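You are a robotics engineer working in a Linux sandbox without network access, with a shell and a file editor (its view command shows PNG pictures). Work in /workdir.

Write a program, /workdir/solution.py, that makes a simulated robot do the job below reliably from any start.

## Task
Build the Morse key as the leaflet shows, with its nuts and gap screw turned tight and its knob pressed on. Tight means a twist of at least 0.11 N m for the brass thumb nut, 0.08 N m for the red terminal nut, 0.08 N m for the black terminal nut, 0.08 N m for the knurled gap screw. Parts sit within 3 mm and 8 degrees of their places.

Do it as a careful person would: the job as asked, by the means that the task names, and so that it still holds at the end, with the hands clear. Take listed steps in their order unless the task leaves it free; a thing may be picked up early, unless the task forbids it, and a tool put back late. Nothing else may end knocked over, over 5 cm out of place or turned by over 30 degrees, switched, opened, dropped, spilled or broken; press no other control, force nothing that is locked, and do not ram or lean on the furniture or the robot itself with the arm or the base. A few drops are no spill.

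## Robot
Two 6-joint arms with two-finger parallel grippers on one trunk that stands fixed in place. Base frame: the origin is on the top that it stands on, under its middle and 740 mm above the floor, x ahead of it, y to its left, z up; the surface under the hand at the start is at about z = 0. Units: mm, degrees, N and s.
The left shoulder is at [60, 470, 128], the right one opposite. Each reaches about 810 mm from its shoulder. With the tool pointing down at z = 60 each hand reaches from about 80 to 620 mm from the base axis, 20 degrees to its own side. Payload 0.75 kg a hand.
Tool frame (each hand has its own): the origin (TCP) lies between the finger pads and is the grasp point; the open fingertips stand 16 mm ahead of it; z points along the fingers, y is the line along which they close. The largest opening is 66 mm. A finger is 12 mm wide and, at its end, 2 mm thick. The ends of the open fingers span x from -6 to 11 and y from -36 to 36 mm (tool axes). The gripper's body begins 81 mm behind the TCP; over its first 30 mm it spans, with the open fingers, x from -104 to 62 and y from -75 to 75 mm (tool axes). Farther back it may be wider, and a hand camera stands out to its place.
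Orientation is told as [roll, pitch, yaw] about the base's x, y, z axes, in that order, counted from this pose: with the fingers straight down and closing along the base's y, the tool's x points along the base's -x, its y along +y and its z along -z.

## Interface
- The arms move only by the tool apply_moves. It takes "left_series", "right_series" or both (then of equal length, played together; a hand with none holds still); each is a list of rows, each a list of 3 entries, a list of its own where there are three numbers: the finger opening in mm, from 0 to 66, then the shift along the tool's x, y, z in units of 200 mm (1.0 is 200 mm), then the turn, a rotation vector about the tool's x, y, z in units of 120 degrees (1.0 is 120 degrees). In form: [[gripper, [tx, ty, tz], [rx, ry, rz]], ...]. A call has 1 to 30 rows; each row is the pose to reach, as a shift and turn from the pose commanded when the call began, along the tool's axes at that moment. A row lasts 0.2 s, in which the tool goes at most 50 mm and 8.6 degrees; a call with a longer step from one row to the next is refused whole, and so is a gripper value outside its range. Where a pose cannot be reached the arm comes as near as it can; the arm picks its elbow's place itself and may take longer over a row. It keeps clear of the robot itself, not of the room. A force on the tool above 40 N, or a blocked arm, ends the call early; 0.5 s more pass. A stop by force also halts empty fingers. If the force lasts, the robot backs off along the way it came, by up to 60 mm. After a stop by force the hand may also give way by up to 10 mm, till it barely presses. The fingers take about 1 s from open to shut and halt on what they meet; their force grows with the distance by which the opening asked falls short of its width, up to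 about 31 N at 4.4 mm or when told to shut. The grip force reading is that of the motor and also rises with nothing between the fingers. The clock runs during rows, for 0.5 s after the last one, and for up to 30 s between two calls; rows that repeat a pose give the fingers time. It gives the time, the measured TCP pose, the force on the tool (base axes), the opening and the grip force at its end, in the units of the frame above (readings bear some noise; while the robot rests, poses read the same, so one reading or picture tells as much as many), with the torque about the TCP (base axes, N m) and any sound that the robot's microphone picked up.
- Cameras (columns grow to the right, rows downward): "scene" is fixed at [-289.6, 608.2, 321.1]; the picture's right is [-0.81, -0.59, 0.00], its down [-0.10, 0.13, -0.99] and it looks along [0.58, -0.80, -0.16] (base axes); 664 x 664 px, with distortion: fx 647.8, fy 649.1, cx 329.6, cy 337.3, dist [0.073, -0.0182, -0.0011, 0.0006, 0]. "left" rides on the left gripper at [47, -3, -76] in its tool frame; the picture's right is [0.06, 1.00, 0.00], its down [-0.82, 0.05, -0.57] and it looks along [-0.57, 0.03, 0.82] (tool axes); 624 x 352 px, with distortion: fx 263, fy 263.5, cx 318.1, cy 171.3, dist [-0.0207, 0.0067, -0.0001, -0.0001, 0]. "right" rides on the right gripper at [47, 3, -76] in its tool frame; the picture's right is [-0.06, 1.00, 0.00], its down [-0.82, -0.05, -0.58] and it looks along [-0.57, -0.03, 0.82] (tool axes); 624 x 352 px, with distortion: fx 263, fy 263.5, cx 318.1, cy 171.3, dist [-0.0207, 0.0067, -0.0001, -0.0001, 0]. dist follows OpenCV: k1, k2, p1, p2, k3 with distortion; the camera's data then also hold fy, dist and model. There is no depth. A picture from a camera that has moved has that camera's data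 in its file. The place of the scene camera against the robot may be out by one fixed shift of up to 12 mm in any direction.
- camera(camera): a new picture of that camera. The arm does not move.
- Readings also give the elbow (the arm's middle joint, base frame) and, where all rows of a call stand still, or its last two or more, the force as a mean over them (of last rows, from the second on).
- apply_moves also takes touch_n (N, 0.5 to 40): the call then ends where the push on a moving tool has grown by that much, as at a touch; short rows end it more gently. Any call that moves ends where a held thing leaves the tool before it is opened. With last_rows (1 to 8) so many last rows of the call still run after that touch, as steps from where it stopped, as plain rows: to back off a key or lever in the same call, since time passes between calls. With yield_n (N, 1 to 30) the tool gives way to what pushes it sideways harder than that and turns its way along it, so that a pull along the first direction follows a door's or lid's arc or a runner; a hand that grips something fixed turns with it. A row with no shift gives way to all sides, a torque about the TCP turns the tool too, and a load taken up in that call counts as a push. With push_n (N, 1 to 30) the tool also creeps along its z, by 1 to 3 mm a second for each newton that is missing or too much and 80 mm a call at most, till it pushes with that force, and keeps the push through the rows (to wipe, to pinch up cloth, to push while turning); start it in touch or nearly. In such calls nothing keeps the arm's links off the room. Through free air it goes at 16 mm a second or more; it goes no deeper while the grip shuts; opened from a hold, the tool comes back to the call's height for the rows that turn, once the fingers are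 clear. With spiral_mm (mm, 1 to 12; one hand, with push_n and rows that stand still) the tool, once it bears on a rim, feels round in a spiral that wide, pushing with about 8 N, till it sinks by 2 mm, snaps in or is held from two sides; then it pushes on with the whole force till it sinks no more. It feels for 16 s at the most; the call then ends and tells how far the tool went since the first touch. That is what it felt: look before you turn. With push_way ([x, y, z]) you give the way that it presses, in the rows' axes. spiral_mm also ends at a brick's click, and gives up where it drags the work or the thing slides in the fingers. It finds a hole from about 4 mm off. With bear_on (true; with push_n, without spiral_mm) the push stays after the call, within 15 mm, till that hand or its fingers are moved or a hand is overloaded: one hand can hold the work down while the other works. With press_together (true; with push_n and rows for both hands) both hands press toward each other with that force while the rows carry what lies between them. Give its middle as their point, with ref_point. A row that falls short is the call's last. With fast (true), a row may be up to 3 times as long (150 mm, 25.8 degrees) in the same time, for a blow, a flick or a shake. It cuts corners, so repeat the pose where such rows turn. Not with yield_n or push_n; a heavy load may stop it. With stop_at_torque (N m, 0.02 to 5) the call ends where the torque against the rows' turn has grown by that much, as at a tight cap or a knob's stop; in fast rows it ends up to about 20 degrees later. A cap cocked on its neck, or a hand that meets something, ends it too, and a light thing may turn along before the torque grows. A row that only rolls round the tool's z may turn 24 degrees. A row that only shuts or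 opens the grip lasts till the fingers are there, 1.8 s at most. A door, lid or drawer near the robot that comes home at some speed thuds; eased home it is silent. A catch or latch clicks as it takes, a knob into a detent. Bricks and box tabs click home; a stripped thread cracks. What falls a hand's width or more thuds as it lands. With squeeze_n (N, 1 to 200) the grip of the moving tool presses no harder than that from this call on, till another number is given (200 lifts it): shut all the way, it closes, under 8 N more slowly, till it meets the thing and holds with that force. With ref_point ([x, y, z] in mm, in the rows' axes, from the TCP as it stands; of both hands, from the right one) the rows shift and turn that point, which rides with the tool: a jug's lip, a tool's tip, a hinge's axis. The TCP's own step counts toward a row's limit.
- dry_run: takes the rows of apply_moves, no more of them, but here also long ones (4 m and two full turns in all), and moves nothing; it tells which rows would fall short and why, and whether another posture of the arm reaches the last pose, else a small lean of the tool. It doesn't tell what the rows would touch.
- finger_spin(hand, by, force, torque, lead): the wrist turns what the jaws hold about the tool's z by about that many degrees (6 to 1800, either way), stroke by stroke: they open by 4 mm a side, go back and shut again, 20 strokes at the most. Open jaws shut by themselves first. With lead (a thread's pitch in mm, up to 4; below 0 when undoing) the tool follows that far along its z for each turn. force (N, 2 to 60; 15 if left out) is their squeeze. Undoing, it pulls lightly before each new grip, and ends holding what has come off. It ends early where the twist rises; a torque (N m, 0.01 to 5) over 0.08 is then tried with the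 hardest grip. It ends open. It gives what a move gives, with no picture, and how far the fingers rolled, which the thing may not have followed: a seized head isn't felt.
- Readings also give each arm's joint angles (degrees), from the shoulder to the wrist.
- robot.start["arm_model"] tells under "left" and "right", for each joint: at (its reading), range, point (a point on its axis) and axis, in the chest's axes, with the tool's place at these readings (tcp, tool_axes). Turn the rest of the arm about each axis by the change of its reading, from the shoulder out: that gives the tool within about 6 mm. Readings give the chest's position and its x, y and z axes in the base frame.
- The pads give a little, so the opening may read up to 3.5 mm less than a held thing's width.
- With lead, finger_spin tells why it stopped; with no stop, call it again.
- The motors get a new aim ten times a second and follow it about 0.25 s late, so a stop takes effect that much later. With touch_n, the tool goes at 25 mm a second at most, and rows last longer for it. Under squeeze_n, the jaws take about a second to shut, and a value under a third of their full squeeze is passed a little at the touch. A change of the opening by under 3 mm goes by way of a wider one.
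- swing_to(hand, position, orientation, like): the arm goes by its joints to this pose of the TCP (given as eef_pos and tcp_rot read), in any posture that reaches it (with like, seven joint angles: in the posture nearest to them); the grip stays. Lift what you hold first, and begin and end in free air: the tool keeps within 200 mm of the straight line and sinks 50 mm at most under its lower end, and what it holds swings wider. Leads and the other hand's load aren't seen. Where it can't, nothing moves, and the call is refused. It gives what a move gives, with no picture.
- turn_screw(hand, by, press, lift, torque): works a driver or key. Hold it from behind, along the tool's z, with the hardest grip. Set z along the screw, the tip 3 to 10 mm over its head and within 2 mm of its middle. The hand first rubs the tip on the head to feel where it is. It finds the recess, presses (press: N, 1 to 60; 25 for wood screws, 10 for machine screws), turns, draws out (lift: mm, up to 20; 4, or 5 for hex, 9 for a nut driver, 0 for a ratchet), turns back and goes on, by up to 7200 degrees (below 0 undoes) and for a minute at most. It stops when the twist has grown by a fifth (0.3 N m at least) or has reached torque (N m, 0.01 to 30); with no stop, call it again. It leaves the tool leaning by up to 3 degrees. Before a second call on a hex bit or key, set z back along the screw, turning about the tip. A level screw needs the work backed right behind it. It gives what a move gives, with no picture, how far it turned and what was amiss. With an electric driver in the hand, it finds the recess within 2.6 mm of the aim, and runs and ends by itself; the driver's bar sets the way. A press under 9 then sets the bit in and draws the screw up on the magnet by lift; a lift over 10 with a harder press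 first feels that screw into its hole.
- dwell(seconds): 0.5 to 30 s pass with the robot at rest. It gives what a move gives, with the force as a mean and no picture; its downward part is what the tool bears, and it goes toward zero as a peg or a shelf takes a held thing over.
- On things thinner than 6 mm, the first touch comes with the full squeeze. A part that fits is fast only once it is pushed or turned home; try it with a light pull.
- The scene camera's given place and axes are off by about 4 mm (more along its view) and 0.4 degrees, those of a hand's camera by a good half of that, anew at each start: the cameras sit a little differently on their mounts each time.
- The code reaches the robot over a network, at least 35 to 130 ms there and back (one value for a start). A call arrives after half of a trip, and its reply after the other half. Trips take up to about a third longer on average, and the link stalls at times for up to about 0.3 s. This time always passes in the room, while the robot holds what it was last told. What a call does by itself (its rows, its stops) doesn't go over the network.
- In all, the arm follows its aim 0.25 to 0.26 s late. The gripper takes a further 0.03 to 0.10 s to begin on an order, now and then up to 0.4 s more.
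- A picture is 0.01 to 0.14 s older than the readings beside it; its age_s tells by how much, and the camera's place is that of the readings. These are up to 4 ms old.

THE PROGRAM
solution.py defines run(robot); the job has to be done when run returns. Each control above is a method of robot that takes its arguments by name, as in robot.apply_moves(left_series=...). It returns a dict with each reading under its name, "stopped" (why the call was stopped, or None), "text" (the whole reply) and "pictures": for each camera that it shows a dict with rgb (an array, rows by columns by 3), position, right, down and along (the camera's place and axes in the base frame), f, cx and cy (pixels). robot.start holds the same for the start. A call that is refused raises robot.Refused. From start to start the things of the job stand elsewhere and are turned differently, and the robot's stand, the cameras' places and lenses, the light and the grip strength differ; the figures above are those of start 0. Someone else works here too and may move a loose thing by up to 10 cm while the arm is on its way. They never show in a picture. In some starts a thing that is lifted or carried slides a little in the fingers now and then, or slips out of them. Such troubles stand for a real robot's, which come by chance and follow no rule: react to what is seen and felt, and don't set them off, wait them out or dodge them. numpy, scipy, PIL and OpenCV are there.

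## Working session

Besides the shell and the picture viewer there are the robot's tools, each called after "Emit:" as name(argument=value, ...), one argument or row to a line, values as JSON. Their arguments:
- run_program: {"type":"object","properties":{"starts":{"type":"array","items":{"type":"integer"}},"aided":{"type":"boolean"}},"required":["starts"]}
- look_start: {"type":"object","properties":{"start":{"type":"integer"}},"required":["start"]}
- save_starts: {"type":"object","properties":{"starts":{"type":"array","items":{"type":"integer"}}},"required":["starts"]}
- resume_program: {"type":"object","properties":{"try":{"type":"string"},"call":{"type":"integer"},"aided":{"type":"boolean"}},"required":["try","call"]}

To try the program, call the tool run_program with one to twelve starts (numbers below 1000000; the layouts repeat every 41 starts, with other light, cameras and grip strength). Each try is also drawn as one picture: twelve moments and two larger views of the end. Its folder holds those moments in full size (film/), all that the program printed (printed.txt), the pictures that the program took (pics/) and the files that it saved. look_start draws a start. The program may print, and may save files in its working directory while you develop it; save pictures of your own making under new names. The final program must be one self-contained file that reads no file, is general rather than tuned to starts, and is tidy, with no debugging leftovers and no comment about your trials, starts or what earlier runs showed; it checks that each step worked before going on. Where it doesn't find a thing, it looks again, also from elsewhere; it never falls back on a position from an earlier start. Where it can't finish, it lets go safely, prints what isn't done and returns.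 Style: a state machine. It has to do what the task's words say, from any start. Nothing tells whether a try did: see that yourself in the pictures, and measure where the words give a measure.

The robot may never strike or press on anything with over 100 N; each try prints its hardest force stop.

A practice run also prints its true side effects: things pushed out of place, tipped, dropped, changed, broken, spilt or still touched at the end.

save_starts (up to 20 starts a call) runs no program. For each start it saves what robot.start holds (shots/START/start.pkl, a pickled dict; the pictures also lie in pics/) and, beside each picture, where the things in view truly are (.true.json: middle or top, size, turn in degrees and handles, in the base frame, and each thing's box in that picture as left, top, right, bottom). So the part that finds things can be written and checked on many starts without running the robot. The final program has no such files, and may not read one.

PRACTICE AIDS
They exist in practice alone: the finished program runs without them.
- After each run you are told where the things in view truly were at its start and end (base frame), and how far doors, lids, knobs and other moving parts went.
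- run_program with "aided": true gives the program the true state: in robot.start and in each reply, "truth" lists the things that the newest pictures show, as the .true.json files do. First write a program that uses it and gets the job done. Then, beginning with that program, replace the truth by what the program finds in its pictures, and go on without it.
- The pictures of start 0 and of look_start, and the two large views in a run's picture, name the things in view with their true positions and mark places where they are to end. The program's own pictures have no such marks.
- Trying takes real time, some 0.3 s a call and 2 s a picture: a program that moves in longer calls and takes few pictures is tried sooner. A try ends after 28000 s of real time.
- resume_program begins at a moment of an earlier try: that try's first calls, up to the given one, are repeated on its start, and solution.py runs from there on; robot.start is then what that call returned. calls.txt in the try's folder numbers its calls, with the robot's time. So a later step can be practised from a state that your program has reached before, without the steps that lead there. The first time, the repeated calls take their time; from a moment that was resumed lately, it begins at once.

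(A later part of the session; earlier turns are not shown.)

```bash
cd /workdir; python3 -c "
import pickle
d=pickle.load(open('shots/0/start.pkl','rb'))
for k,v in d.items():
    if k=='pictures':
        for c,p in v.items(): print(c,{a:(b if a!='rgb' else b.shape) for a,b in p.items()})
    else: print(k,v)
"
python3 - <<'E'
import json,glob
for s in range(20):
    seen={}
    for c in ['scene','left','right']:
        for t in json.load(open(f'/workdir/shots/{s}/pics/000_{c}.true.json'))['things']:
            seen[(t['name'],tuple(t['centre']))]=t
    print('---',s)
    for (n,c),t in sorted(seen.items()):
        print('  ',n,c,t.get('size'),t.get('yaw'),t.get('tilt'),t.get('foot_top_z'), [k for k in t if k not in ('name','centre','size','yaw','tilt','foot_top_z','box')])
E
```

```text
stopped None
text time: 0.0
left_eef_pos: [348.2, 55.2, 227.5]
left_tcp_rot: [0.8, 0.6, -0.2]
left_ft_force: [0.1, 0.9, -0.5]
left_wrist_torque: [-0.06, -0.02, -0.01]
left_finger_gap: 65.9
left_grasp_force: 0.0
left_joint angles: [55.2, 35.4, 0.0, 37.4, 0.1, 108.3, 54.9]
left_elbow: [186.5, 286.8, 336.7]
right_eef_pos: [328.9, -257.6, 284.3]
right_tcp_rot: [-0.6, 0.7, 0.2]
right_ft_force: [0.2, -0.1, 0.1]
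right_wrist_torque: [0.03, -0.04, 0.03]
right_finger_gap: 66.1
right_grasp_force: 0.1
right_joint angles: [38.3, -1.7, 0.0, 81.3, 0.0, 101.4, 38.0]
right_elbow: [102.0, -438.2, 433.3]
chest position: [-0.1, -0.2, 127.9]
chest axes: [[1.0, 0.0004, 0.0], [-0.0004, 1.0, 0.0], [0.0, 0.0, 1.0]]
time 0.0
left_eef_pos [348.2, 55.2, 227.5]
left_tcp_rot [0.8, 0.6, -0.2]
left_ft_force [0.1, 0.9, -0.5]
left_wrist_torque [-0.06, -0.02, -0.01]
left_finger_gap 65.9
left_grasp_force 0.0
left_joint angles [55.2, 35.4, 0.0, 37.4, 0.1, 108.3, 54.9]
left_elbow [186.5, 286.8, 336.7]
right_eef_pos [328.9, -257.6, 284.3]
right_tcp_rot [-0.6, 0.7, 0.2]
right_ft_force [0.2, -0.1, 0.1]
right_wrist_torque [0.03, -0.04, 0.03]
right_finger_gap 66.1
right_grasp_force 0.1
right_joint angles [38.3, -1.7, 0.0, 81.3, 0.0, 101.4, 38.0]
right_elbow [102.0, -438.2, 433.3]
chest position [-0.1, -0.2, 127.9]
chest axes [[1.0, 0.0004, 0.0], [-0.0004, 1.0, 0.0], [0.0, 0.0, 1.0]]
scene {'position': array([-289.6,  608.2,  321.1]), 'right': array([-0.8085, -0.5884,  0.    ]), 'down': array([-0.0956,  0.1313, -0.9867]), 'along': array([ 0.5806, -0.7978, -0.1624]), 'f': 647.8, 'cx': 329.6, 'cy': 337.3, 'fy': 649.1, 'dist': array([ 0.073 , -0.0182, -0.0011,  0.0006,  0.    ]), 'model': 'radial', 'age_s': 0.062, 'rgb': (664, 664, 3)}
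right {'position': array([ 283.7, -253.8,  360.2]), 'right': array([ 0.0563,  0.9984, -0.0122]), 'down': array([ 0.8239, -0.0396,  0.5653]), 'along': array([ 0.5639, -0.0419, -0.8247]), 'f': 263.0, 'cx': 318.1, 'cy': 171.3, 'fy': 263.5, 'dist': array([-0.0207,  0.0067, -0.0001, -0.0001,  0.    ]), 'model': 'radial', 'age_s': 0.036, 'rgb': (352, 624, 3)}
left {'position': array([302.4,  50.9, 303.7]), 'right': array([-0.0547,  0.9984,  0.0125]), 'down': array([0.8237, 0.0381, 0.5657]), 'along': array([ 0.5643,  0.0413, -0.8245]), 'f': 263.0, 'cx': 318.1, 'cy': 171.3, 'fy': 263.5, 'dist': array([-0.0207,  0.0067, -0.0001, -0.0001,  0.    ]), 'model': 'radial', 'age_s': 0.037, 'rgb': (352, 624, 3)}
arm_model {'left': {'at': [55.16, 35.36, 0.0, 37.39, 0.13, 108.25, 54.88], 'range': [[-175.0, 175.0], [-104.0, 70.0], [0.0, 0.0], [2.0, 178.0], [-175.0, 175.0], [-105.0, 126.0], [-175.0, 175.0]], 'point': [[60.0, 470.0, -48.0], [60.0, 470.0, 0.0], [60.0, 470.0, 0.0], [186.9, 287.6, 210.2], [296.0, 130.9, 269.5], [350.6, 52.5, 299.2], [349.4, 53.8, 194.4]], 'axis': [[0.0, 0.0, -1.0], [0.8208, 0.5712, 0.0], [0.0, 0.0, 0.0], [0.8208, 0.5712, 0.0], [-0.5456, 0.7839, -0.2965], [0.8212, 0.5707, -0.0022], [0.0119, -0.0132, 0.9998]], 'slides': [False, False, False, False, False, False, False], 'tcp': [348.3, 55.1, 99.4], 'tool_axes': [[-0.9999, 0.0047, 0.0111], [0.0049, 0.9999, 0.0131], [-0.0111, 0.0132, -0.9999]]}, 'right': {'at': [38.28, -1.72, 0.0, 81.28, 0.0, 101.36, 38.04], 'range': [[-175.0, 175.0], [-104.0, 70.0], [0.0, 0.0], [2.0, 178.0], [-175.0, 175.0], [-105.0, 126.0], [-175.0, 175.0]], 'point': [[60.0, -470.0, -48.0], [60.0, -470.0, 0.0], [60.0, -470.0, 0.0], [99.7, -438.7, 301.7], [254.1, -316.8, 337.9], [331.3, -255.9, 356.0], [330.0, -257.0, 251.3]], 'axis': [[0.0, 0.0, 1.0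], [-0.6195, 0.785, 0.0], [0.0, 0.0, 0.0], [-0.6195, 0.785, 0.0], [0.772, 0.6092, 0.1812], [-0.6194, 0.785, -0.0001], [-0.0126, -0.0101, -0.9999]], 'slides': [False, False, False, False, False, False, False], 'tcp': [328.8, -257.9, 156.3], 'tool_axes': [[-0.9999, -0.0033, 0.0119], [-0.0034, 0.9999, -0.01], [-0.0118, -0.0101, -0.9999]]}}
--- 0
   bearing bridge (419.0, 126.0, 22.0) [76.0, 24.0, 7.0] -90.0 0 [18.0, 25.0] []
   black terminal nut (267.0, -15.0, 18.0) [18.0, 18.0, 17.0] -167.0 0 [9.0, 26.0] []
   brass thumb nut (128.0, -58.0, 7.0) [19.0, 19.0, 14.0] 174.0 0 [0.0, 14.0] []
   brass thumb nut (200.0, -172.0, 9.0) [19.0, 19.0, 14.0] 78.0 90 [-4.0, 21.0] []
   coil spring (353.0, 84.0, 16.0) [13.0, 13.0, 14.0] -118.0 0 [9.0, 23.0] []
   contact stud (217.0, -4.0, 16.0) [13.0, 13.0, 13.0] -116.0 0 [9.0, 22.0] []
   finger disc (444.0, -239.0, 21.0) [44.0, 44.0, 4.0] -90.0 0 [19.0, 23.0] []
   green t-shirt (329.0, -518.0, 42.0) None None None None ['corners', 'top_z']
   green work board (374.0, -64.0, 14.0) [580.0, 320.0, 28.0] -90.0 0 [0.0, 28.0] []
   key base (349.0, -60.0, 43.0) [200.0, 92.0, 67.0] -90.0 0 [9.0, 76.0] []
   key knob (518.0, -260.0, 23.0) [28.0, 28.0, 28.0] -104.0 0 [9.0, 37.0] []
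   key lever (484.0, -64.0, 32.0) [146.0, 35.0, 26.0] -90.0 0 [19.0, 46.0] []
   knurled gap screw (397.0, -237.0, 25.0) [17.0, 17.0, 32.0] -43.0 0 [9.0, 41.0] []
   morse key leaflet (664.0, -69.0, 133.0) [420.0, 193.0, 265.0] -89.0 0 [0.0, 265.0] []
   orange t-shirt (278.0, 398.0, 51.0) None None None None ['corners', 'top_z']
   red terminal nut (549.0, -126.0, 9.0) [18.0, 18.0, 17.0] -91.0 89 [-3.0, 20.0] []
--- 1
   bearing bridge (419.0, 126.0, 22.0) [76.0, 24.0, 7.0] -90.0 0 [18.0, 25.0] []
   black terminal nut (417.0, -338.0, 18.0) [18.0, 18.0, 17.0] 102.0 0 [9.0, 26.0] []
   brass thumb nut (195.0, 42.0, 7.0) [19.0, 19.0, 14.0] -128.0 0 [0.0, 14.0] []
   brass thumb nut (495.0, 37.0, 16.0) [19.0, 19.0, 14.0] 80.0 0 [9.0, 23.0] []
   coil spring (268.0, 46.0, 16.0) [13.0, 13.0, 14.0] -117.0 0 [9.0, 23.0] []
   contact stud (192.0, 5.0, 7.0) [13.0, 13.0, 13.0] 95.0 180 [0.0, 13.0] []
   finger disc (444.0, -239.0, 21.0) [44.0, 44.0, 4.0] -90.0 0 [19.0, 23.0] []
   green t-shirt (329.0, -518.0, 42.0) None None None None ['corners', 'top_z']
   green work board (374.0, -64.0, 14.0) [580.0, 320.0, 28.0] -90.0 0 [0.0, 28.0] []
   key base (349.0, -60.0, 43.0) [200.0, 92.0, 67.0] -90.0 0 [9.0, 76.0] []
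   key knob (156.0, -143.0, 14.0) [28.0, 28.0, 28.0] -180.0 0 [0.0, 28.0] []
   key lever (484.0, -64.0, 32.0) [146.0, 35.0, 26.0] -90.0 0 [19.0, 46.0] []
   knurled gap screw (219.0, -134.0, 25.0) [17.0, 17.0, 32.0] -110.0 0 [9.0, 41.0] []
   morse key leaflet (657.0, -89.0, 133.0) [420.0, 193.0, 265.0] -89.0 0 [0.0, 265.0] []
   orange t-shirt (278.0, 398.0, 51.0) None None None None ['corners', 'top_z']
   red terminal nut (443.0, -287.0, 18.0) [18.0, 18.0, 17.0] -7.0 0 [9.0, 26.0] []
--- 2
   bearing bridge (419.0, 126.0, 22.0) [76.0, 24.0, 7.0] -90.0 0 [18.0, 25.0] []
   black terminal nut (486.0, -170.0, 18.0) [18.0, 18.0, 17.0] -169.0 0 [9.0, 26.0] []
   brass thumb nut (216.0, 126.0, 16.0) [19.0, 19.0, 14.0] -37.0 0 [9.0, 23.0] []
   brass thumb nut (346.0, 128.0, 16.0) [19.0, 19.0, 14.0] 100.0 0 [9.0, 23.0] []
   coil spring (368.0, 182.0, 16.0) [13.0, 13.0, 14.0] -97.0 0 [9.0, 23.0] []
   contact stud (525.0, -52.0, 16.0) [13.0, 13.0, 13.0] -177.0 0 [9.0, 22.0] []
   finger disc (444.0, -239.0, 21.0) [44.0, 44.0, 4.0] -90.0 0 [19.0, 23.0] []
   green t-shirt (328.0, -518.0, 42.0) None None None None ['corners', 'top_z']
   green work board (374.0, -64.0, 14.0) [580.0, 320.0, 28.0] -90.0 0 [0.0, 28.0] []
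   key base (349.0, -60.0, 43.0) [200.0, 92.0, 67.0] -90.0 0 [9.0, 76.0] []
   key knob (306.0, -318.0, 23.0) [28.0, 28.0, 28.0] -86.0 0 [9.0, 37.0] []
   key lever (484.0, -64.0, 32.0) [146.0, 35.0, 26.0] -90.0 0 [19.0, 46.0] []
   knurled gap screw (395.0, -246.0, 25.0) [17.0, 17.0, 32.0] -108.0 0 [9.0, 41.0] []
   morse key leaflet (658.0, -94.0, 133.0) [420.0, 193.0, 265.0] -90.0 0 [0.0, 265.0] []
   orange t-shirt (278.0, 398.0, 51.0) None None None None ['corners', 'top_z']
   red terminal nut (66.0, -259.0, 9.0) [18.0, 18.0, 17.0] -74.0 0 [0.0, 17.0] []
--- 3
   bearing bridge (419.0, 126.0, 22.0) [76.0, 24.0, 7.0] -90.0 0 [18.0, 25.0] []
   black terminal nut (432.0, -159.0, 18.0) [18.0, 18.0, 17.0] 121.0 0 [9.0, 26.0] []
   brass thumb nut (200.0, -40.0, 7.0) [19.0, 19.0, 14.0] 34.0 0 [0.0, 14.0] []
   brass thumb nut (547.0, 112.0, 9.0) [19.0, 19.0, 14.0] -90.0 90 [-4.0, 21.0] []
   coil spring (369.0, 161.0, 16.0) [13.0, 13.0, 14.0] 97.0 0 [9.0, 23.0] []
   contact stud (419.0, 44.0, 16.0) [13.0, 13.0, 13.0] -164.0 0 [9.0, 22.0] []
   finger disc (444.0, -239.0, 21.0) [44.0, 44.0, 4.0] -90.0 0 [19.0, 23.0] []
   green t-shirt (329.0, -518.0, 42.0) None None None None ['corners', 'top_z']
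   green work board (374.0, -64.0, 14.0) [580.0, 320.0, 28.0] -90.0 0 [0.0, 28.0] []
   key base (349.0, -60.0, 43.0) [200.0, 92.0, 67.0] -90.0 0 [9.0, 76.0] []
   key knob (250.0, -106.0, 23.0) [28.0, 28.0, 28.0] 44.0 0 [9.0, 37.0] []
   key lever (484.0, -64.0, 32.0) [146.0, 35.0, 26.0] -90.0 0 [19.0, 46.0] []
   knurled gap screw (200.0, -269.0, 16.0) [17.0, 17.0, 32.0] 172.0 0 [0.0, 32.0] []
   morse key leaflet (663.0, -31.0, 133.0) [420.0, 193.0, 265.0] -90.0 0 [0.0, 265.0] []
   orange t-shirt (278.0, 398.0, 51.0) None None None None ['corners', 'top_z']
   red terminal nut (118.0, -51.0, 9.0) [18.0, 18.0, 17.0] -29.0 0 [0.0, 17.0] []
--- 4
   bearing bridge (419.0, 126.0, 22.0) [76.0, 24.0, 7.0] -90.0 0 [18.0, 25.0] []
   black terminal nut (126.0, -271.0, 9.0) [18.0, 18.0, 17.0] 4.0 0 [0.0, 17.0] []
   brass thumb nut (183.0, -207.0, 7.0) [19.0, 19.0, 14.0] 167.0 0 [0.0, 14.0] []
   brass thumb nut (432.0, 64.0, 16.0) [19.0, 19.0, 14.0] -90.0 0 [9.0, 23.0] []
   coil spring (164.0, -35.0, 7.0) [13.0, 13.0, 14.0] -58.0 0 [0.0, 14.0] []
   contact stud (370.0, 133.0, 16.0) [13.0, 13.0, 13.0] 123.0 0 [9.0, 22.0] []
   finger disc (444.0, -239.0, 21.0) [44.0, 44.0, 4.0] -90.0 0 [19.0, 23.0] []
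   green t-shirt (329.0, -518.0, 42.0) None None None None ['corners', 'top_z']
   green work board (374.0, -64.0, 14.0) [580.0, 320.0, 28.0] -90.0 0 [0.0, 28.0] []
   key base (349.0, -60.0, 43.0) [200.0, 92.0, 67.0] -90.0 0 [9.0, 76.0] []
   key knob (260.0, -121.0, 23.0) [28.0, 28.0, 28.0] -169.0 0 [9.0, 37.0] []
   key lever (484.0, -64.0, 32.0) [146.0, 35.0, 26.0] -90.0 0 [19.0, 46.0] []
   knurled gap screw (262.0, -366.0, 16.0) [17.0, 17.0, 32.0] -58.0 0 [0.0, 32.0] []
   morse key leaflet (651.0, -56.0, 133.0) [420.0, 193.0, 265.0] -90.0 0 [0.0, 265.0] []
   orange t-shirt (278.0, 398.0, 51.0) None None None None ['corners', 'top_z']
   red terminal nut (169.0, 77.0, 9.0) [18.0, 18.0, 17.0] 43.0 0 [0.0, 17.0] []
--- 5
   bearing bridge (419.0, 126.0, 22.0) [76.0, 24.0, 7.0] -90.0 0 [18.0, 25.0] []
   black terminal nut (256.0, -339.0, 18.0) [18.0, 18.0, 17.0] 55.0 0 [9.0, 26.0] []
   brass thumb nut (138.0, -174.0, 7.0) [19.0, 19.0, 14.0] -25.0 0 [0.0, 14.0] []
   brass thumb nut (271.0, 163.0, 16.0) [19.0, 19.0, 14.0] 60.0 0 [9.0, 23.0] []
   coil spring (263.0, 200.0, 16.0) [13.0, 13.0, 14.0] 41.0 0 [9.0, 23.0] []
   contact stud (377.0, 165.0, 16.0) [13.0, 13.0, 13.0] -88.0 0 [9.0, 22.0] []
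   finger disc (444.0, -239.0, 21.0) [44.0, 44.0, 4.0] -90.0 0 [19.0, 23.0] []
   green t-shirt (328.0, -518.0, 42.0) None None None None ['corners', 'top_z']
   green work board (374.0, -64.0, 14.0) [580.0, 320.0, 28.0] -90.0 0 [0.0, 28.0] []
   key base (349.0, -60.0, 43.0) [200.0, 92.0, 67.0] -90.0 0 [9.0, 76.0] []
   key knob (372.0, -353.0, 23.0) [28.0, 28.0, 28.0] 90.0 0 [9.0, 37.0] []
   key lever (484.0, -64.0, 32.0) [146.0, 35.0, 26.0] -90.0 0 [19.0, 46.0] []
   knurled gap screw (204.0, -315.0, 16.0) [17.0, 17.0, 32.0] -58.0 0 [0.0, 32.0] []
   morse key leaflet (662.0, -148.0, 133.0) [420.0, 193.0, 265.0] -92.0 0 [0.0, 265.0] []
   orange t-shirt (278.0, 398.0, 51.0) None None None None ['corners', 'top_z']
   red terminal nut (384.0, -211.0, 18.0) [18.0, 18.0, 17.0] 110.0 0 [9.0, 26.0] []
--- 6
   bearing bridge (419.0, 126.0, 22.0) [76.0, 24.0, 7.0] -90.0 0 [18.0, 25.0] []
   black terminal nut (379.0, -369.0, 9.0) [18.0, 18.0, 17.0] -179.0 89 [-3.0, 20.0] []
   brass thumb nut (258.0, -78.0, 16.0) [19.0, 19.0, 14.0] 133.0 0 [9.0, 23.0] []
   brass thumb nut (322.0, 91.0, 16.0) [19.0, 19.0, 14.0] -153.0 0 [9.0, 23.0] []
   coil spring (263.0, -36.0, 16.0) [13.0, 13.0, 14.0] 65.0 0 [9.0, 23.0] []
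   contact stud (434.0, 48.0, 16.0) [13.0, 13.0, 13.0] 125.0 0 [9.0, 22.0] []
   finger disc (444.0, -239.0, 21.0) [44.0, 44.0, 4.0] -90.0 0 [19.0, 23.0] []
   green t-shirt (329.0, -518.0, 42.0) None None None None ['corners', 'top_z']
   green work board (374.0, -64.0, 14.0) [580.0, 320.0, 28.0] -90.0 0 [0.0, 28.0] []
   key base (349.0, -60.0, 43.0) [200.0, 92.0, 67.0] -90.0 0 [9.0, 76.0] []
   key knob (217.0, -255.0, 23.0) [28.0, 28.0, 28.0] -150.0 0 [9.0, 37.0] []
   key lever (484.0, -64.0, 32.0) [146.0, 35.0, 26.0] -90.0 0 [19.0, 46.0] []
   knurled gap screw (254.0, -303.0, 25.0) [17.0, 17.0, 32.0] 6.0 0 [9.0, 41.0] []
   morse key leaflet (646.0, -75.0, 133.0) [420.0, 193.0, 265.0] -90.0 0 [0.0, 265.0] []
   orange t-shirt (278.0, 398.0, 51.0) None None None None ['corners', 'top_z']
   red terminal nut (492.0, -210.0, 18.0) [18.0, 18.0, 17.0] -67.0 0 [9.0, 26.0] []
--- 7
   bearing bridge (419.0, 126.0, 22.0) [76.0, 24.0, 7.0] -90.0 0 [18.0, 25.0] []
   black terminal nut (230.0, -92.0, 18.0) [18.0, 18.0, 17.0] 169.0 0 [9.0, 26.0] []
   brass thumb nut (146.0, 30.0, 7.0) [19.0, 19.0, 14.0] 17.0 0 [0.0, 14.0] []
   brass thumb nut (375.0, 81.0, 16.0) [19.0, 19.0, 14.0] -105.0 0 [9.0, 23.0] []
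   coil spring (375.0, 123.0, 16.0) [13.0, 13.0, 14.0] -112.0 0 [9.0, 23.0] []
   contact stud (522.0, -99.0, 16.0) [13.0, 13.0, 13.0] -109.0 0 [9.0, 22.0] []
   finger disc (444.0, -239.0, 21.0) [44.0, 44.0, 4.0] -90.0 0 [19.0, 23.0] []
   green t-shirt (329.0, -518.0, 42.0) None None None None ['corners', 'top_z']
   green work board (374.0, -64.0, 14.0) [580.0, 320.0, 28.0] -90.0 0 [0.0, 28.0] []
   key base (349.0, -60.0, 43.0) [200.0, 92.0, 67.0] -90.0 0 [9.0, 76.0] []
   key knob (470.0, -317.0, 23.0) [28.0, 28.0, 28.0] -88.0 0 [9.0, 37.0] []
   key lever (484.0, -64.0, 32.0) [146.0, 35.0, 26.0] -90.0 0 [19.0, 46.0] []
   knurled gap screw (203.0, -210.0, 16.0) [17.0, 17.0, 32.0] 153.0 0 [0.0, 32.0] []
   morse key leaflet (649.0, -26.0, 133.0) [420.0, 193.0, 265.0] -89.0 0 [0.0, 265.0] []
   orange t-shirt (278.0, 398.0, 51.0) None None None None ['corners', 'top_z']
   red terminal nut (154.0, -118.0, 9.0) [18.0, 18.0, 17.0] 150.0 0 [0.0, 17.0] []
--- 8
   bearing bridge (419.0, 126.0, 22.0) [76.0, 24.0, 7.0] -90.0 0 [18.0, 25.0] []
   black terminal nut (234.0, -122.0, 18.0) [18.0, 18.0, 17.0] 127.0 0 [9.0, 26.0] []
   brass thumb nut (128.0, 8.0, 7.0) [19.0, 19.0, 14.0] -79.0 0 [0.0, 14.0] []
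   brass thumb nut (460.0, 208.0, 16.0) [19.0, 19.0, 14.0] -88.0 0 [9.0, 23.0] []
   coil spring (228.0, 110.0, 16.0) [13.0, 13.0, 14.0] 21.0 0 [9.0, 23.0] []
   contact stud (252.0, -85.0, 16.0) [13.0, 13.0, 13.0] -2.0 0 [9.0, 22.0] []
   finger disc (444.0, -239.0, 21.0) [44.0, 44.0, 4.0] -90.0 0 [19.0, 23.0] []
   green t-shirt (328.0, -518.0, 42.0) None None None None ['corners', 'top_z']
   green work board (374.0, -64.0, 14.0) [580.0, 320.0, 28.0] -90.0 0 [0.0, 28.0] []
   key base (349.0, -60.0, 43.0) [200.0, 92.0, 67.0] -90.0 0 [9.0, 76.0] []
   key knob (140.0, -54.0, 14.0) [28.0, 28.0, 28.0] -119.0 0 [0.0, 28.0] []
   key lever (484.0, -64.0, 32.0) [146.0, 35.0, 26.0] -90.0 0 [19.0, 46.0] []
   knurled gap screw (396.0, -288.0, 25.0) [17.0, 17.0, 32.0] 164.0 0 [9.0, 41.0] []
   morse key leaflet (665.0, -24.0, 133.0) [420.0, 193.0, 265.0] -88.0 0 [0.0, 265.0] []
   orange t-shirt (278.0, 398.0, 51.0) None None None None ['corners', 'top_z']
   red terminal nut (361.0, -235.0, 18.0) [18.0, 18.0, 17.0] 92.0 0 [9.0, 26.0] []
--- 9
   bearing bridge (419.0, 126.0, 22.0) [76.0, 24.0, 7.0] -90.0 0 [18.0, 25.0] []
   black terminal nut (178.0, 31.0, 9.0) [18.0, 18.0, 17.0] -39.0 0 [0.0, 17.0] []
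   brass thumb nut (477.0, 93.0, 16.0) [19.0, 19.0, 14.0] 165.0 0 [9.0, 23.0] []
   brass thumb nut (505.0, 46.0, 16.0) [19.0, 19.0, 14.0] -62.0 0 [9.0, 23.0] []
   coil spring (465.0, 148.0, 16.0) [13.0, 13.0, 14.0] -150.0 0 [9.0, 23.0] []
   contact stud (487.0, 183.0, 16.0) [13.0, 13.0, 13.0] 57.0 0 [9.0, 22.0] []
   finger disc (444.0, -239.0, 21.0) [44.0, 44.0, 4.0] -90.0 0 [19.0, 23.0] []
   folded blue t-shirt (583.0, 387.0, 29.0) [286.0, 372.0, 20.0] -89.0 0 [20.0, 39.0] []
   green work board (374.0, -64.0, 14.0) [580.0, 320.0, 28.0] -90.0 0 [0.0, 28.0] []
   key base (349.0, -60.0, 43.0) [200.0, 92.0, 67.0] -90.0 0 [9.0, 76.0] []
   key knob (235.0, -147.0, 23.0) [28.0, 28.0, 28.0] 77.0 0 [9.0, 37.0] []
   key lever (484.0, -64.0, 32.0) [146.0, 35.0, 26.0] -90.0 0 [19.0, 46.0] []
   knurled gap screw (520.0, -263.0, 25.0) [17.0, 17.0, 32.0] 28.0 0 [9.0, 41.0] []
   morse key leaflet (669.0, -17.0, 133.0) [420.0, 193.0, 265.0] -91.0 0 [0.0, 265.0] []
   orange t-shirt (278.0, 398.0, 51.0) None None None None ['corners', 'top_z']
   red terminal nut (234.0, 39.0, 18.0) [18.0, 18.0, 17.0] 13.0 0 [9.0, 26.0] []
--- 10
   bearing bridge (419.0, 126.0, 22.0) [76.0, 24.0, 7.0] -90.0 0 [18.0, 25.0] []
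   black terminal nut (289.0, -334.0, 18.0) [18.0, 18.0, 17.0] 32.0 0 [9.0, 26.0] []
   brass thumb nut (58.0, 75.0, 7.0) [19.0, 19.0, 14.0] -34.0 0 [0.0, 14.0] []
   brass thumb nut (262.0, 186.0, 16.0) [19.0, 19.0, 14.0] -9.0 0 [9.0, 23.0] []
   coil spring (416.0, -160.0, 16.0) [13.0, 13.0, 14.0] -76.0 0 [9.0, 23.0] []
   contact stud (348.0, 194.0, 16.0) [13.0, 13.0, 13.0] -178.0 0 [9.0, 22.0] []
   finger disc (444.0, -239.0, 21.0) [44.0, 44.0, 4.0] -90.0 0 [19.0, 23.0] []
   green t-shirt (328.0, -518.0, 42.0) None None None None ['corners', 'top_z']
   green work board (374.0, -64.0, 14.0) [580.0, 320.0, 28.0] -90.0 0 [0.0, 28.0] []
   key base (349.0, -60.0, 43.0) [200.0, 92.0, 67.0] -90.0 0 [9.0, 76.0] []
   key knob (463.0, -310.0, 23.0) [28.0, 28.0, 28.0] -75.0 0 [9.0, 37.0] []
   key lever (484.0, -64.0, 32.0) [146.0, 35.0, 26.0] -90.0 0 [19.0, 46.0] []
   knurled gap screw (179.0, -252.0, 16.0) [17.0, 17.0, 32.0] -178.0 0 [0.0, 32.0] []
   morse key leaflet (663.0, -93.0, 133.0) [420.0, 193.0, 265.0] -92.0 0 [0.0, 265.0] []
   orange t-shirt (278.0, 398.0, 51.0) None None None None ['corners', 'top_z']
   red terminal nut (215.0, -200.0, 18.0) [18.0, 18.0, 17.0] -122.0 0 [9.0, 26.0] []
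--- 11
   bearing bridge (419.0, 126.0, 22.0) [76.0, 24.0, 7.0] -90.0 0 [18.0, 25.0] []
   black terminal nut (240.0, -174.0, 18.0) [18.0, 18.0, 17.0] 135.0 0 [9.0, 26.0] []
   brass thumb nut (171.0, -196.0, 7.0) [19.0, 19.0, 14.0] -69.0 0 [0.0, 14.0] []
   brass thumb nut (427.0, -13.0, 16.0) [19.0, 19.0, 14.0] 63.0 0 [9.0, 23.0] []
   coil spring (543.0, -32.0, 7.0) [13.0, 13.0, 14.0] 155.0 0 [0.0, 14.0] []
   contact stud (235.0, -73.0, 16.0) [13.0, 13.0, 13.0] 11.0 0 [9.0, 22.0] []
   finger disc (444.0, -239.0, 21.0) [44.0, 44.0, 4.0] -90.0 0 [19.0, 23.0] []
   green t-shirt (329.0, -518.0, 42.0) None None None None ['corners', 'top_z']
   green work board (374.0, -64.0, 14.0) [580.0, 320.0, 28.0] -90.0 0 [0.0, 28.0] []
   key base (349.0, -60.0, 43.0) [200.0, 92.0, 67.0] -90.0 0 [9.0, 76.0] []
   key knob (373.0, -229.0, 23.0) [28.0, 28.0, 28.0] 17.0 0 [9.0, 37.0] []
   key lever (484.0, -64.0, 32.0) [146.0, 35.0, 26.0] -90.0 0 [19.0, 46.0] []
   knurled gap screw (269.0, 116.0, 25.0) [17.0, 17.0, 32.0] 40.0 0 [9.0, 41.0] []
   morse key leaflet (666.0, -94.0, 133.0) [420.0, 193.0, 265.0] -90.0 0 [0.0, 265.0] []
   orange t-shirt (278.0, 398.0, 51.0) None None None None ['corners', 'top_z']
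   red terminal nut (137.0, 1.0, 9.0) [18.0, 18.0, 17.0] -124.0 0 [0.0, 17.0] []
--- 12
   bearing bridge (419.0, 126.0, 22.0) [76.0, 24.0, 7.0] -90.0 0 [18.0, 25.0] []
   black terminal nut (420.0, -187.0, 18.0) [18.0, 18.0, 17.0] 161.0 0 [9.0, 26.0] []
   brass thumb nut (197.0, 202.0, 7.0) [19.0, 19.0, 14.0] -145.0 0 [0.0, 14.0] []
   brass thumb nut (424.0, 206.0, 16.0) [19.0, 19.0, 14.0] -9.0 0 [9.0, 23.0] []
   coil spring (486.0, 33.0, 16.0) [13.0, 13.0, 14.0] -98.0 0 [9.0, 23.0] []
   contact stud (237.0, 185.0, 16.0) [13.0, 13.0, 13.0] 50.0 0 [9.0, 22.0] []
   finger disc (444.0, -239.0, 21.0) [44.0, 44.0, 4.0] -90.0 0 [19.0, 23.0] []
   green t-shirt (328.0, -518.0, 42.0) None None None None ['corners', 'top_z']
   green work board (374.0, -64.0, 14.0) [580.0, 320.0, 28.0] -90.0 0 [0.0, 28.0] []
   key base (349.0, -60.0, 43.0) [200.0, 92.0, 67.0] -90.0 0 [9.0, 76.0] []
   key knob (446.0, -326.0, 23.0) [28.0, 28.0, 28.0] 20.0 0 [9.0, 37.0] []
   key lever (484.0, -64.0, 32.0) [146.0, 35.0, 26.0] -90.0 0 [19.0, 46.0] []
   knurled gap screw (208.0, -344.0, 16.0) [17.0, 17.0, 32.0] -6.0 0 [0.0, 32.0] []
   morse key leaflet (665.0, -24.0, 133.0) [420.0, 193.0, 265.0] -90.0 0 [0.0, 265.0] []
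   orange t-shirt (278.0, 398.0, 51.0) None None None None ['corners', 'top_z']
   red terminal nut (175.0, 1.0, 9.0) [18.0, 18.0, 17.0] -126.0 0 [0.0, 17.0] []
--- 13
   bearing bridge (419.0, 126.0, 22.0) [76.0, 24.0, 7.0] -90.0 0 [18.0, 25.0] []
   black terminal nut (419.0, -106.0, 18.0) [18.0, 18.0, 17.0] 116.0 0 [9.0, 26.0] []
   brass thumb nut (436.0, 200.0, 16.0) [19.0, 19.0, 14.0] -88.0 0 [9.0, 23.0] []
   brass thumb nut (478.0, 92.0, 16.0) [19.0, 19.0, 14.0] 83.0 0 [9.0, 23.0] []
   coil spring (393.0, 190.0, 16.0) [13.0, 13.0, 14.0] 38.0 0 [9.0, 23.0] []
   contact stud (548.0, -70.0, 6.0) [13.0, 13.0, 13.0] -62.0 90 [-2.0, 15.0] []
   finger disc (444.0, -239.0, 21.0) [44.0, 44.0, 4.0] -90.0 0 [19.0, 23.0] []
   green t-shirt (328.0, -518.0, 42.0) None None None None ['corners', 'top_z']
   green work board (374.0, -64.0, 14.0) [580.0, 320.0, 28.0] -90.0 0 [0.0, 28.0] []
   key base (349.0, -60.0, 43.0) [200.0, 92.0, 67.0] -90.0 0 [9.0, 76.0] []
   key knob (223.0, -245.0, 23.0) [28.0, 28.0, 28.0] -104.0 0 [9.0, 37.0] []
   key lever (484.0, -64.0, 32.0) [146.0, 35.0, 26.0] -90.0 0 [19.0, 46.0] []
   knurled gap screw (446.0, -319.0, 25.0) [17.0, 17.0, 32.0] 7.0 0 [9.0, 41.0] []
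   morse key leaflet (668.0, -38.0, 133.0) [420.0, 193.0, 265.0] -91.0 0 [0.0, 265.0] []
   orange t-shirt (278.0, 398.0, 51.0) None None None None ['corners', 'top_z']
   red terminal nut (395.0, -333.0, 18.0) [18.0, 18.0, 17.0] -176.0 0 [9.0, 26.0] []
--- 14
   bearing bridge (419.0, 126.0, 22.0) [76.0, 24.0, 7.0] -90.0 0 [18.0, 25.0] []
   black terminal nut (274.0, -81.0, 18.0) [18.0, 18.0, 17.0] 69.0 0 [9.0, 26.0] []
   brass thumb nut (270.0, 238.0, 9.0) [19.0, 19.0, 14.0] 6.0 90 [-4.0, 21.0] []
   brass thumb nut (390.0, 213.0, 16.0) [19.0, 19.0, 14.0] 144.0 0 [9.0, 23.0] []
   coil spring (507.0, 90.0, 16.0) [13.0, 13.0, 14.0] 143.0 0 [9.0, 23.0] []
   contact stud (485.0, 184.0, 16.0) [13.0, 13.0, 13.0] -12.0 0 [9.0, 22.0] []
   finger disc (444.0, -239.0, 21.0) [44.0, 44.0, 4.0] -90.0 0 [19.0, 23.0] []
   folded blue t-shirt (582.0, 387.0, 29.0) [286.0, 372.0, 20.0] -89.0 0 [20.0, 39.0] []
   green work board (374.0, -64.0, 14.0) [580.0, 320.0, 28.0] -90.0 0 [0.0, 28.0] []
   key base (349.0, -60.0, 43.0) [200.0, 92.0, 67.0] -90.0 0 [9.0, 76.0] []
   key knob (135.0, 17.0, 14.0) [28.0, 28.0, 28.0] -140.0 0 [0.0, 28.0] []
   key lever (484.0, -64.0, 32.0) [146.0, 35.0, 26.0] -90.0 0 [19.0, 46.0] []
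   knurled gap screw (198.0, -267.0, 16.0) [17.0, 17.0, 32.0] -94.0 0 [0.0, 32.0] []
   morse key leaflet (652.0, 12.0, 133.0) [420.0, 193.0, 265.0] -91.0 0 [0.0, 265.0] []
   orange t-shirt (278.0, 398.0, 51.0) None None None None ['corners', 'top_z']
   red terminal nut (124.0, -99.0, 9.0) [18.0, 18.0, 17.0] 81.0 0 [0.0, 17.0] []
--- 15
   bearing bridge (419.0, 126.0, 22.0) [76.0, 24.0, 7.0] -90.0 0 [18.0, 25.0] []
   black terminal nut (513.0, -268.0, 18.0) [18.0, 18.0, 17.0] -137.0 0 [9.0, 26.0] []
   brass thumb nut (284.0, 246.0, 7.0) [19.0, 19.0, 14.0] 172.0 0 [0.0, 14.0] []
   brass thumb nut (428.0, -84.0, 16.0) [19.0, 19.0, 14.0] 88.0 0 [9.0, 23.0] []
   coil spring (194.0, -31.0, 7.0) [13.0, 13.0, 14.0] -8.0 0 [0.0, 14.0] []
   contact stud (268.0, -8.0, 16.0) [13.0, 13.0, 13.0] -15.0 0 [9.0, 22.0] []
   finger disc (444.0, -239.0, 21.0) [44.0, 44.0, 4.0] -90.0 0 [19.0, 23.0] []
   green t-shirt (328.0, -518.0, 42.0) None None None None ['corners', 'top_z']
   green work board (374.0, -64.0, 14.0) [580.0, 320.0, 28.0] -90.0 0 [0.0, 28.0] []
   key base (349.0, -60.0, 43.0) [200.0, 92.0, 67.0] -90.0 0 [9.0, 76.0] []
   key knob (255.0, -110.0, 23.0) [28.0, 28.0, 28.0] 163.0 0 [9.0, 37.0] []
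   key lever (484.0, -64.0, 32.0) [146.0, 35.0, 26.0] -90.0 0 [19.0, 46.0] []
   knurled gap screw (170.0, -84.0, 16.0) [17.0, 17.0, 32.0] 67.0 0 [0.0, 32.0] []
   morse key leaflet (661.0, -128.0, 133.0) [420.0, 193.0, 265.0] -90.0 0 [0.0, 265.0] []
   orange t-shirt (278.0, 398.0, 51.0) None None None None ['corners', 'top_z']
   red terminal nut (198.0, -302.0, 9.0) [18.0, 18.0, 17.0] -144.0 0 [0.0, 17.0] []
--- 16
   bearing bridge (419.0, 126.0, 22.0) [76.0, 24.0, 7.0] -90.0 0 [18.0, 25.0] []
   black terminal nut (59.0, -139.0, 9.0) [18.0, 18.0, 17.0] 176.0 0 [0.0, 17.0] []
   brass thumb nut (247.0, -179.0, 16.0) [19.0, 19.0, 14.0] -162.0 0 [9.0, 23.0] []
   brass thumb nut (432.0, -85.0, 16.0) [19.0, 19.0, 14.0] -80.0 0 [9.0, 23.0] []
   coil spring (198.0, 159.0, 7.0) [13.0, 13.0, 14.0] 85.0 0 [0.0, 14.0] []
   contact stud (179.0, -206.0, 7.0) [13.0, 13.0, 13.0] 60.0 0 [0.0, 13.0] []
   finger disc (444.0, -239.0, 21.0) [44.0, 44.0, 4.0] -90.0 0 [19.0, 23.0] []
   folded blue t-shirt (582.0, 387.0, 29.0) [286.0, 372.0, 20.0] -89.0 0 [20.0, 39.0] []
   folded blue t-shirt (588.0, 394.0, 10.0) [286.0, 372.0, 20.0] -91.0 0 [0.0, 20.0] []
   green t-shirt (329.0, -518.0, 42.0) None None None None ['corners', 'top_z']
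   grey caddy (319.0, 688.0, 21.0) [184.0, 368.0, 42.0] -90.0 0 [0.0, 42.0] []
   key knob (352.0, -344.0, 23.0) [28.0, 28.0, 28.0] 105.0 0 [9.0, 37.0] []
   key lever (484.0, -64.0, 32.0) [146.0, 35.0, 26.0] -90.0 0 [19.0, 46.0] []
   knurled gap screw (260.0, -126.0, 25.0) [17.0, 17.0, 32.0] 53.0 0 [9.0, 41.0] []
   orange t-shirt (278.0, 398.0, 51.0) None None None None ['corners', 'top_z']
   red terminal nut (256.0, -14.0, 18.0) [18.0, 18.0, 17.0] 126.0 0 [9.0, 26.0] []
--- 17
   bearing bridge (419.0, 126.0, 22.0) [76.0, 24.0, 7.0] -90.0 0 [18.0, 25.0] []
   black terminal nut (257.0, -334.0, 18.0) [18.0, 18.0, 17.0] 104.0 0 [9.0, 26.0] []
   brass thumb nut (161.0, -24.0, 7.0) [19.0, 19.0, 14.0] 137.0 0 [0.0, 14.0] []
   brass thumb nut (259.0, -47.0, 16.0) [19.0, 19.0, 14.0] 146.0 0 [9.0, 23.0] []
   coil spring (359.0, 204.0, 16.0) [13.0, 13.0, 14.0] 104.0 0 [9.0, 23.0] []
   contact stud (227.0, 77.0, 16.0) [13.0, 13.0, 13.0] 144.0 0 [9.0, 22.0] []
   finger disc (444.0, -239.0, 21.0) [44.0, 44.0, 4.0] -90.0 0 [19.0, 23.0] []
   folded blue t-shirt (583.0, 387.0, 29.0) [286.0, 372.0, 20.0] -89.0 0 [20.0, 39.0] []
   folded blue t-shirt (588.0, 393.0, 10.0) [286.0, 372.0, 20.0] -91.0 0 [0.0, 20.0] []
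   green t-shirt (328.0, -518.0, 42.0) None None None None ['corners', 'top_z']
   grey caddy (319.0, 688.0, 21.0) [184.0, 368.0, 42.0] -90.0 0 [0.0, 42.0] []
   key knob (175.0, -152.0, 14.0) [28.0, 28.0, 28.0] -42.0 0 [0.0, 28.0] []
   key lever (484.0, -64.0, 32.0) [146.0, 35.0, 26.0] -90.0 0 [19.0, 46.0] []
   knurled gap screw (322.0, -243.0, 25.0) [17.0, 17.0, 32.0] -22.0 0 [9.0, 41.0] []
   orange t-shirt (278.0, 398.0, 51.0) None None None None ['corners', 'top_z']
   red terminal nut (508.0, -239.0, 18.0) [18.0, 18.0, 17.0] -159.0 0 [9.0, 26.0] []
--- 18
   bearing bridge (419.0, 126.0, 22.0) [76.0, 24.0, 7.0] -90.0 0 [18.0, 25.0] []
   black terminal nut (345.0, -326.0, 18.0) [18.0, 18.0, 17.0] 35.0 0 [9.0, 26.0] []
   brass thumb nut (259.0, 97.0, 16.0) [19.0, 19.0, 14.0] 165.0 0 [9.0, 23.0] []
   brass thumb nut (492.0, 112.0, 16.0) [19.0, 19.0, 14.0] 171.0 0 [9.0, 23.0] []
   coil spring (418.0, -134.0, 16.0) [13.0, 13.0, 14.0] 161.0 0 [9.0, 23.0] []
   contact stud (512.0, 155.0, 16.0) [13.0, 13.0, 13.0] 142.0 0 [9.0, 22.0] []
   finger disc (444.0, -239.0, 21.0) [44.0, 44.0, 4.0] -90.0 0 [19.0, 23.0] []
   folded blue t-shirt (583.0, 387.0, 29.0) [286.0, 372.0, 20.0] -89.0 0 [20.0, 39.0] []
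   green work board (374.0, -64.0, 14.0) [580.0, 320.0, 28.0] -90.0 0 [0.0, 28.0] []
   grey caddy (319.0, 688.0, 21.0) [184.0, 368.0, 42.0] -90.0 0 [0.0, 42.0] []
   key base (349.0, -60.0, 43.0) [200.0, 92.0, 67.0] -90.0 0 [9.0, 76.0] []
   key knob (407.0, -433.0, 12.0) [28.0, 28.0, 28.0] 0.0 73 [-10.0, 35.0] []
   key lever (484.0, -64.0, 32.0) [146.0, 35.0, 26.0] -90.0 0 [19.0, 46.0] []
   knurled gap screw (266.0, -175.0, 25.0) [17.0, 17.0, 32.0] 23.0 0 [9.0, 41.0] []
   orange t-shirt (278.0, 398.0, 51.0) None None None None ['corners', 'top_z']
   red terminal nut (193.0, -224.0, 8.0) [18.0, 18.0, 17.0] 80.0 90 [-3.0, 20.0] []
--- 19
   bearing bridge (419.0, 126.0, 22.0) [76.0, 24.0, 7.0] -90.0 0 [18.0, 25.0] []
   black terminal nut (265.0, -150.0, 18.0) [18.0, 18.0, 17.0] -105.0 0 [9.0, 26.0] []
   brass thumb nut (351.0, 197.0, 16.0) [19.0, 19.0, 14.0] 82.0 0 [9.0, 23.0] []
   brass thumb nut (476.0, -191.0, 16.0) [19.0, 19.0, 14.0] 176.0 0 [9.0, 23.0] []
   coil spring (197.0, 91.0, 7.0) [13.0, 13.0, 14.0] -16.0 0 [0.0, 14.0] []
   contact stud (468.0, 35.0, 16.0) [13.0, 13.0, 13.0] 163.0 0 [9.0, 22.0] []
   finger disc (444.0, -239.0, 21.0) [44.0, 44.0, 4.0] -90.0 0 [19.0, 23.0] []
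   green t-shirt (329.0, -518.0, 42.0) None None None None ['corners', 'top_z']
   green work board (374.0, -64.0, 14.0) [580.0, 320.0, 28.0] -90.0 0 [0.0, 28.0] []
   key base (349.0, -60.0, 43.0) [200.0, 92.0, 67.0] -90.0 0 [9.0, 76.0] []
   key knob (137.0, -24.0, 14.0) [28.0, 28.0, 28.0] -62.0 0 [0.0, 28.0] []
   key lever (484.0, -64.0, 32.0) [146.0, 35.0, 26.0] -90.0 0 [19.0, 46.0] []
   knurled gap screw (182.0, -239.0, 16.0) [17.0, 17.0, 32.0] 10.0 0 [0.0, 32.0] []
   morse key leaflet (659.0, -64.0, 133.0) [420.0, 193.0, 265.0] -90.0 0 [0.0, 265.0] []
   orange t-shirt (278.0, 398.0, 51.0) None None None None ['corners', 'top_z']
   red terminal nut (226.0, 13.0, 18.0) [18.0, 18.0, 17.0] 126.0 0 [9.0, 26.0] []
```

Emit:
save_starts(
  starts=[20,21,22,23,24,25,26,27,28,29,30,31,32,33,34,35,36,37,38,39],
)

```text
shots/20: start.pkl, pics/000_scene.true.json, pics/000_right.true.json, pics/000_left.true.json
shots/21: start.pkl, pics/000_scene.true.json, pics/000_right.true.json, pics/000_left.true.json
shots/22: start.pkl, pics/000_scene.true.json, pics/000_right.true.json, pics/000_left.true.json
shots/23: start.pkl, pics/000_scene.true.json, pics/000_right.true.json, pics/000_left.true.json
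shots/24: start.pkl, pics/000_scene.true.json, pics/000_right.true.json, pics/000_left.true.json
shots/25: start.pkl, pics/000_scene.true.json, pics/000_right.true.json, pics/000_left.true.json
shots/26: start.pkl, pics/000_scene.true.json, pics/000_right.true.json, pics/000_left.true.json
shots/27: start.pkl, pics/000_scene.true.json, pics/000_right.true.json, pics/000_left.true.json
shots/28: start.pkl, pics/000_scene.true.json, pics/000_right.true.json, pics/000_left.true.json
shots/29: start.pkl, pics/000_scene.true.json, pics/000_right.true.json, pics/000_left.true.json
shots/30: start.pkl, pics/000_scene.true.json, pics/000_right.true.json, pics/000_left.true.json
shots/31: start.pkl, pics/000_scene.true.json, pics/000_right.true.json, pics/000_left.true.json
shots/32: start.pkl, pics/000_scene.true.json, pics/000_right.true.json, pics/000_left.true.json
shots/33: start.pkl, pics/000_scene.true.json, pics/000_right.true.json, pics/000_left.true.json
shots/34: start.pkl, pics/000_scene.true.json, pics/000_right.true.json, pics/000_left.true.json
shots/35: start.pkl, pics/000_scene.true.json, pics/000_right.true.json, pics/000_left.true.json
shots/36: start.pkl, pics/000_scene.true.json, pics/000_right.true.json, pics/000_left.true.json
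shots/37: start.pkl, pics/000_scene.true.json, pics/000_right.true.json, pics/000_left.true.json
shots/38: start.pkl, pics/000_scene.true.json, pics/000_right.true.json, pics/000_left.true.json
shots/39: start.pkl, pics/000_scene.true.json, pics/000_right.true.json, pics/000_left.true.json
```

Emit:
save_starts(
  starts=[40,41,42,82],
)

```text
shots/40: start.pkl, pics/000_scene.true.json, pics/000_right.true.json, pics/000_left.true.json
shots/41: start.pkl, pics/000_scene.true.json, pics/000_right.true.json, pics/000_left.true.json
shots/42: start.pkl, pics/000_scene.true.json, pics/000_right.true.json, pics/000_left.true.json
shots/82: start.pkl, pics/000_scene.true.json, pics/000_right.true.json, pics/000_left.true.json
```

```bash
cd /workdir; cat > tru.py <<'E'
import json
def things(s):
    seen={}
    for c in ['scene','left','right']:
        for t in json.load(open(f'/workdir/shots/{s}/pics/000_{c}.true.json'))['things']:
            seen[(t['name'],tuple(t['centre']))]=t
    return [seen[k] for k in sorted(seen)]
E
python3 - <<'E'
from tru import *
import pickle
ab={'black terminal nut':'K','brass thumb nut':'B','coil spring':'S','contact stud':'C','key knob':'N','knurled gap screw':'G','red terminal nut':'R'}
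for s in list(range(43))+[82]:
    o=[]
    for t in things(s):
        if t['name'] in ab:
            c=t['centre']
            o.append(f"{ab[t['name']]}{c[0]:.0f},{c[1]:.0f}"+(f"*T{t['tilt']}" if t['tilt']>3 else ''))
    fixed={t['name']:t['centre'] for t in things(s) if t['name'] in('key base','key lever','green work board')}
    print(s,' '.join(o), '' if all(v in ([349.0,-60.0,43.0],[484.0,-64.0,32.0],[374.0,-64.0,14.0]) for v in fixed.values()) else fixed)
E
```

```text
0 K267,-15 B128,-58 B200,-172*T90 S353,84 C217,-4 N518,-260 G397,-237 R549,-126*T89 
1 K417,-338 B195,42 B495,37 S268,46 C192,5*T180 N156,-143 G219,-134 R443,-287 
2 K486,-170 B216,126 B346,128 S368,182 C525,-52 N306,-318 G395,-246 R66,-259 
3 K432,-159 B200,-40 B547,112*T90 S369,161 C419,44 N250,-106 G200,-269 R118,-51 
4 K126,-271 B183,-207 B432,64 S164,-35 C370,133 N260,-121 G262,-366 R169,77 
5 K256,-339 B138,-174 B271,163 S263,200 C377,165 N372,-353 G204,-315 R384,-211 
6 K379,-369*T89 B258,-78 B322,91 S263,-36 C434,48 N217,-255 G254,-303 R492,-210 
7 K230,-92 B146,30 B375,81 S375,123 C522,-99 N470,-317 G203,-210 R154,-118 
8 K234,-122 B128,8 B460,208 S228,110 C252,-85 N140,-54 G396,-288 R361,-235 
9 K178,31 B477,93 B505,46 S465,148 C487,183 N235,-147 G520,-263 R234,39 
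10 K289,-334 B58,75 B262,186 S416,-160 C348,194 N463,-310 G179,-252 R215,-200 
11 K240,-174 B171,-196 B427,-13 S543,-32 C235,-73 N373,-229 G269,116 R137,1 
12 K420,-187 B197,202 B424,206 S486,33 C237,185 N446,-326 G208,-344 R175,1 
13 K419,-106 B436,200 B478,92 S393,190 C548,-70*T90 N223,-245 G446,-319 R395,-333 
14 K274,-81 B270,238*T90 B390,213 S507,90 C485,184 N135,17 G198,-267 R124,-99 
15 K513,-268 B284,246 B428,-84 S194,-31 C268,-8 N255,-110 G170,-84 R198,-302 
16 K59,-139 B247,-179 B432,-85 S198,159 C179,-206 N352,-344 G260,-126 R256,-14 
17 K257,-334 B161,-24 B259,-47 S359,204 C227,77 N175,-152 G322,-243 R508,-239 
18 K345,-326 B259,97 B492,112 S418,-134 C512,155 N407,-433*T73 G266,-175 R193,-224*T90 
19 K265,-150 B351,197 B476,-191 S197,91 C468,35 N137,-24 G182,-239 R226,13 
20 K215,-223 B109,184 B320,163 S490,92 C233,27 N168,-75 G227,-142 R387,-237 
21 K391,-193 B283,-202 B476,38 S369,150 C232,181 N412,-346 G276,-69 R198,-89 
22 K482,-193 B248,77 B476,119 S220,-29 C116,-123 N229,-350 G539,-69 R302,-371 
23 K488,-244 B202,-110*T90 B275,26 S336,99 C355,63 N428,-325 G180,-51 R242,-189 
24 K164,-3 B234,191 B458,68 S522,121 C351,159 N218,-289 G280,-47 R190,-229 
25 K252,25 B271,176 B457,114 S281,-28 C160,-214 N256,-172 G335,-363 R236,-269 
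26 K525,-251 B171,113 B244,183 S338,157 C367,106 N169,-333*T175 G183,20 R234,-9 
27 K352,-326 B165,5 B202,135 S250,-170 C275,212 N319,-208 G247,-238 R395,-190 
28 K276,-35 B230,125 B509,123 S456,132 C171,36 N529,-279 G455,78 R312,-323 
29 K278,-302 B263,-160 B276,175 S225,-162 C220,-10 N229,-84 G178,-48 R495,-253 
30 K314,-241 B259,-60 B260,-141 S156,117 C247,-196 N494,-278 G472,32 R202,12 
31 K217,-180 B395,202 B459,111 S277,-88 C490,190 N239,-43 G177,-199 R279,-139 
32 K408,-302 B139,-160 B453,34 S479,134 C238,125 N320,-226 G219,-142 R439,-166 
33 K503,-280 B194,-145 B482,63 S388,73 C93,35 N375,-366 G171,-70 R421,-3 
34 K381,-199 B229,85 B304,172 S162,53 C365,136 N158,-21 G187,-162 R247,2 
35 K439,-53 B163,3 B223,87 S488,55 C247,243 N254,-344 G207,-188 R261,-4 
36 K279,-369*T90 B266,-53 B333,220 S204,226 C294,208 N125,-204 G482,-325 R219,-263 
37 K229,-57 B272,-23 B343,235*T24 S198,193 C452,187 N272,-102 G200,-228 R292,-307 
38 K276,-347 B417,190 B469,63 S195,-7 N198,-240 G276,-73 R370,-368*T89 
39 K269,-165 B120,121 B489,44 S247,-52 C383,-197 N518,-179 G191,19 R195,-194 
40 K189,-284*T90 B304,81 B380,125 S270,-151 C282,168 N197,-351 G432,-156 R246,-78 
41 K267,-15 B128,-58 B200,-172*T90 S353,84 C217,-4 N518,-260 G397,-237 R549,-126*T89 
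42 K417,-338 B195,42 B495,37 S268,46 C192,5*T180 N156,-143 G219,-134 R443,-287 
82 K267,-15 B200,-172*T90 S353,84 C217,-4 N518,-260 G397,-237 R549,-126*T89 
```

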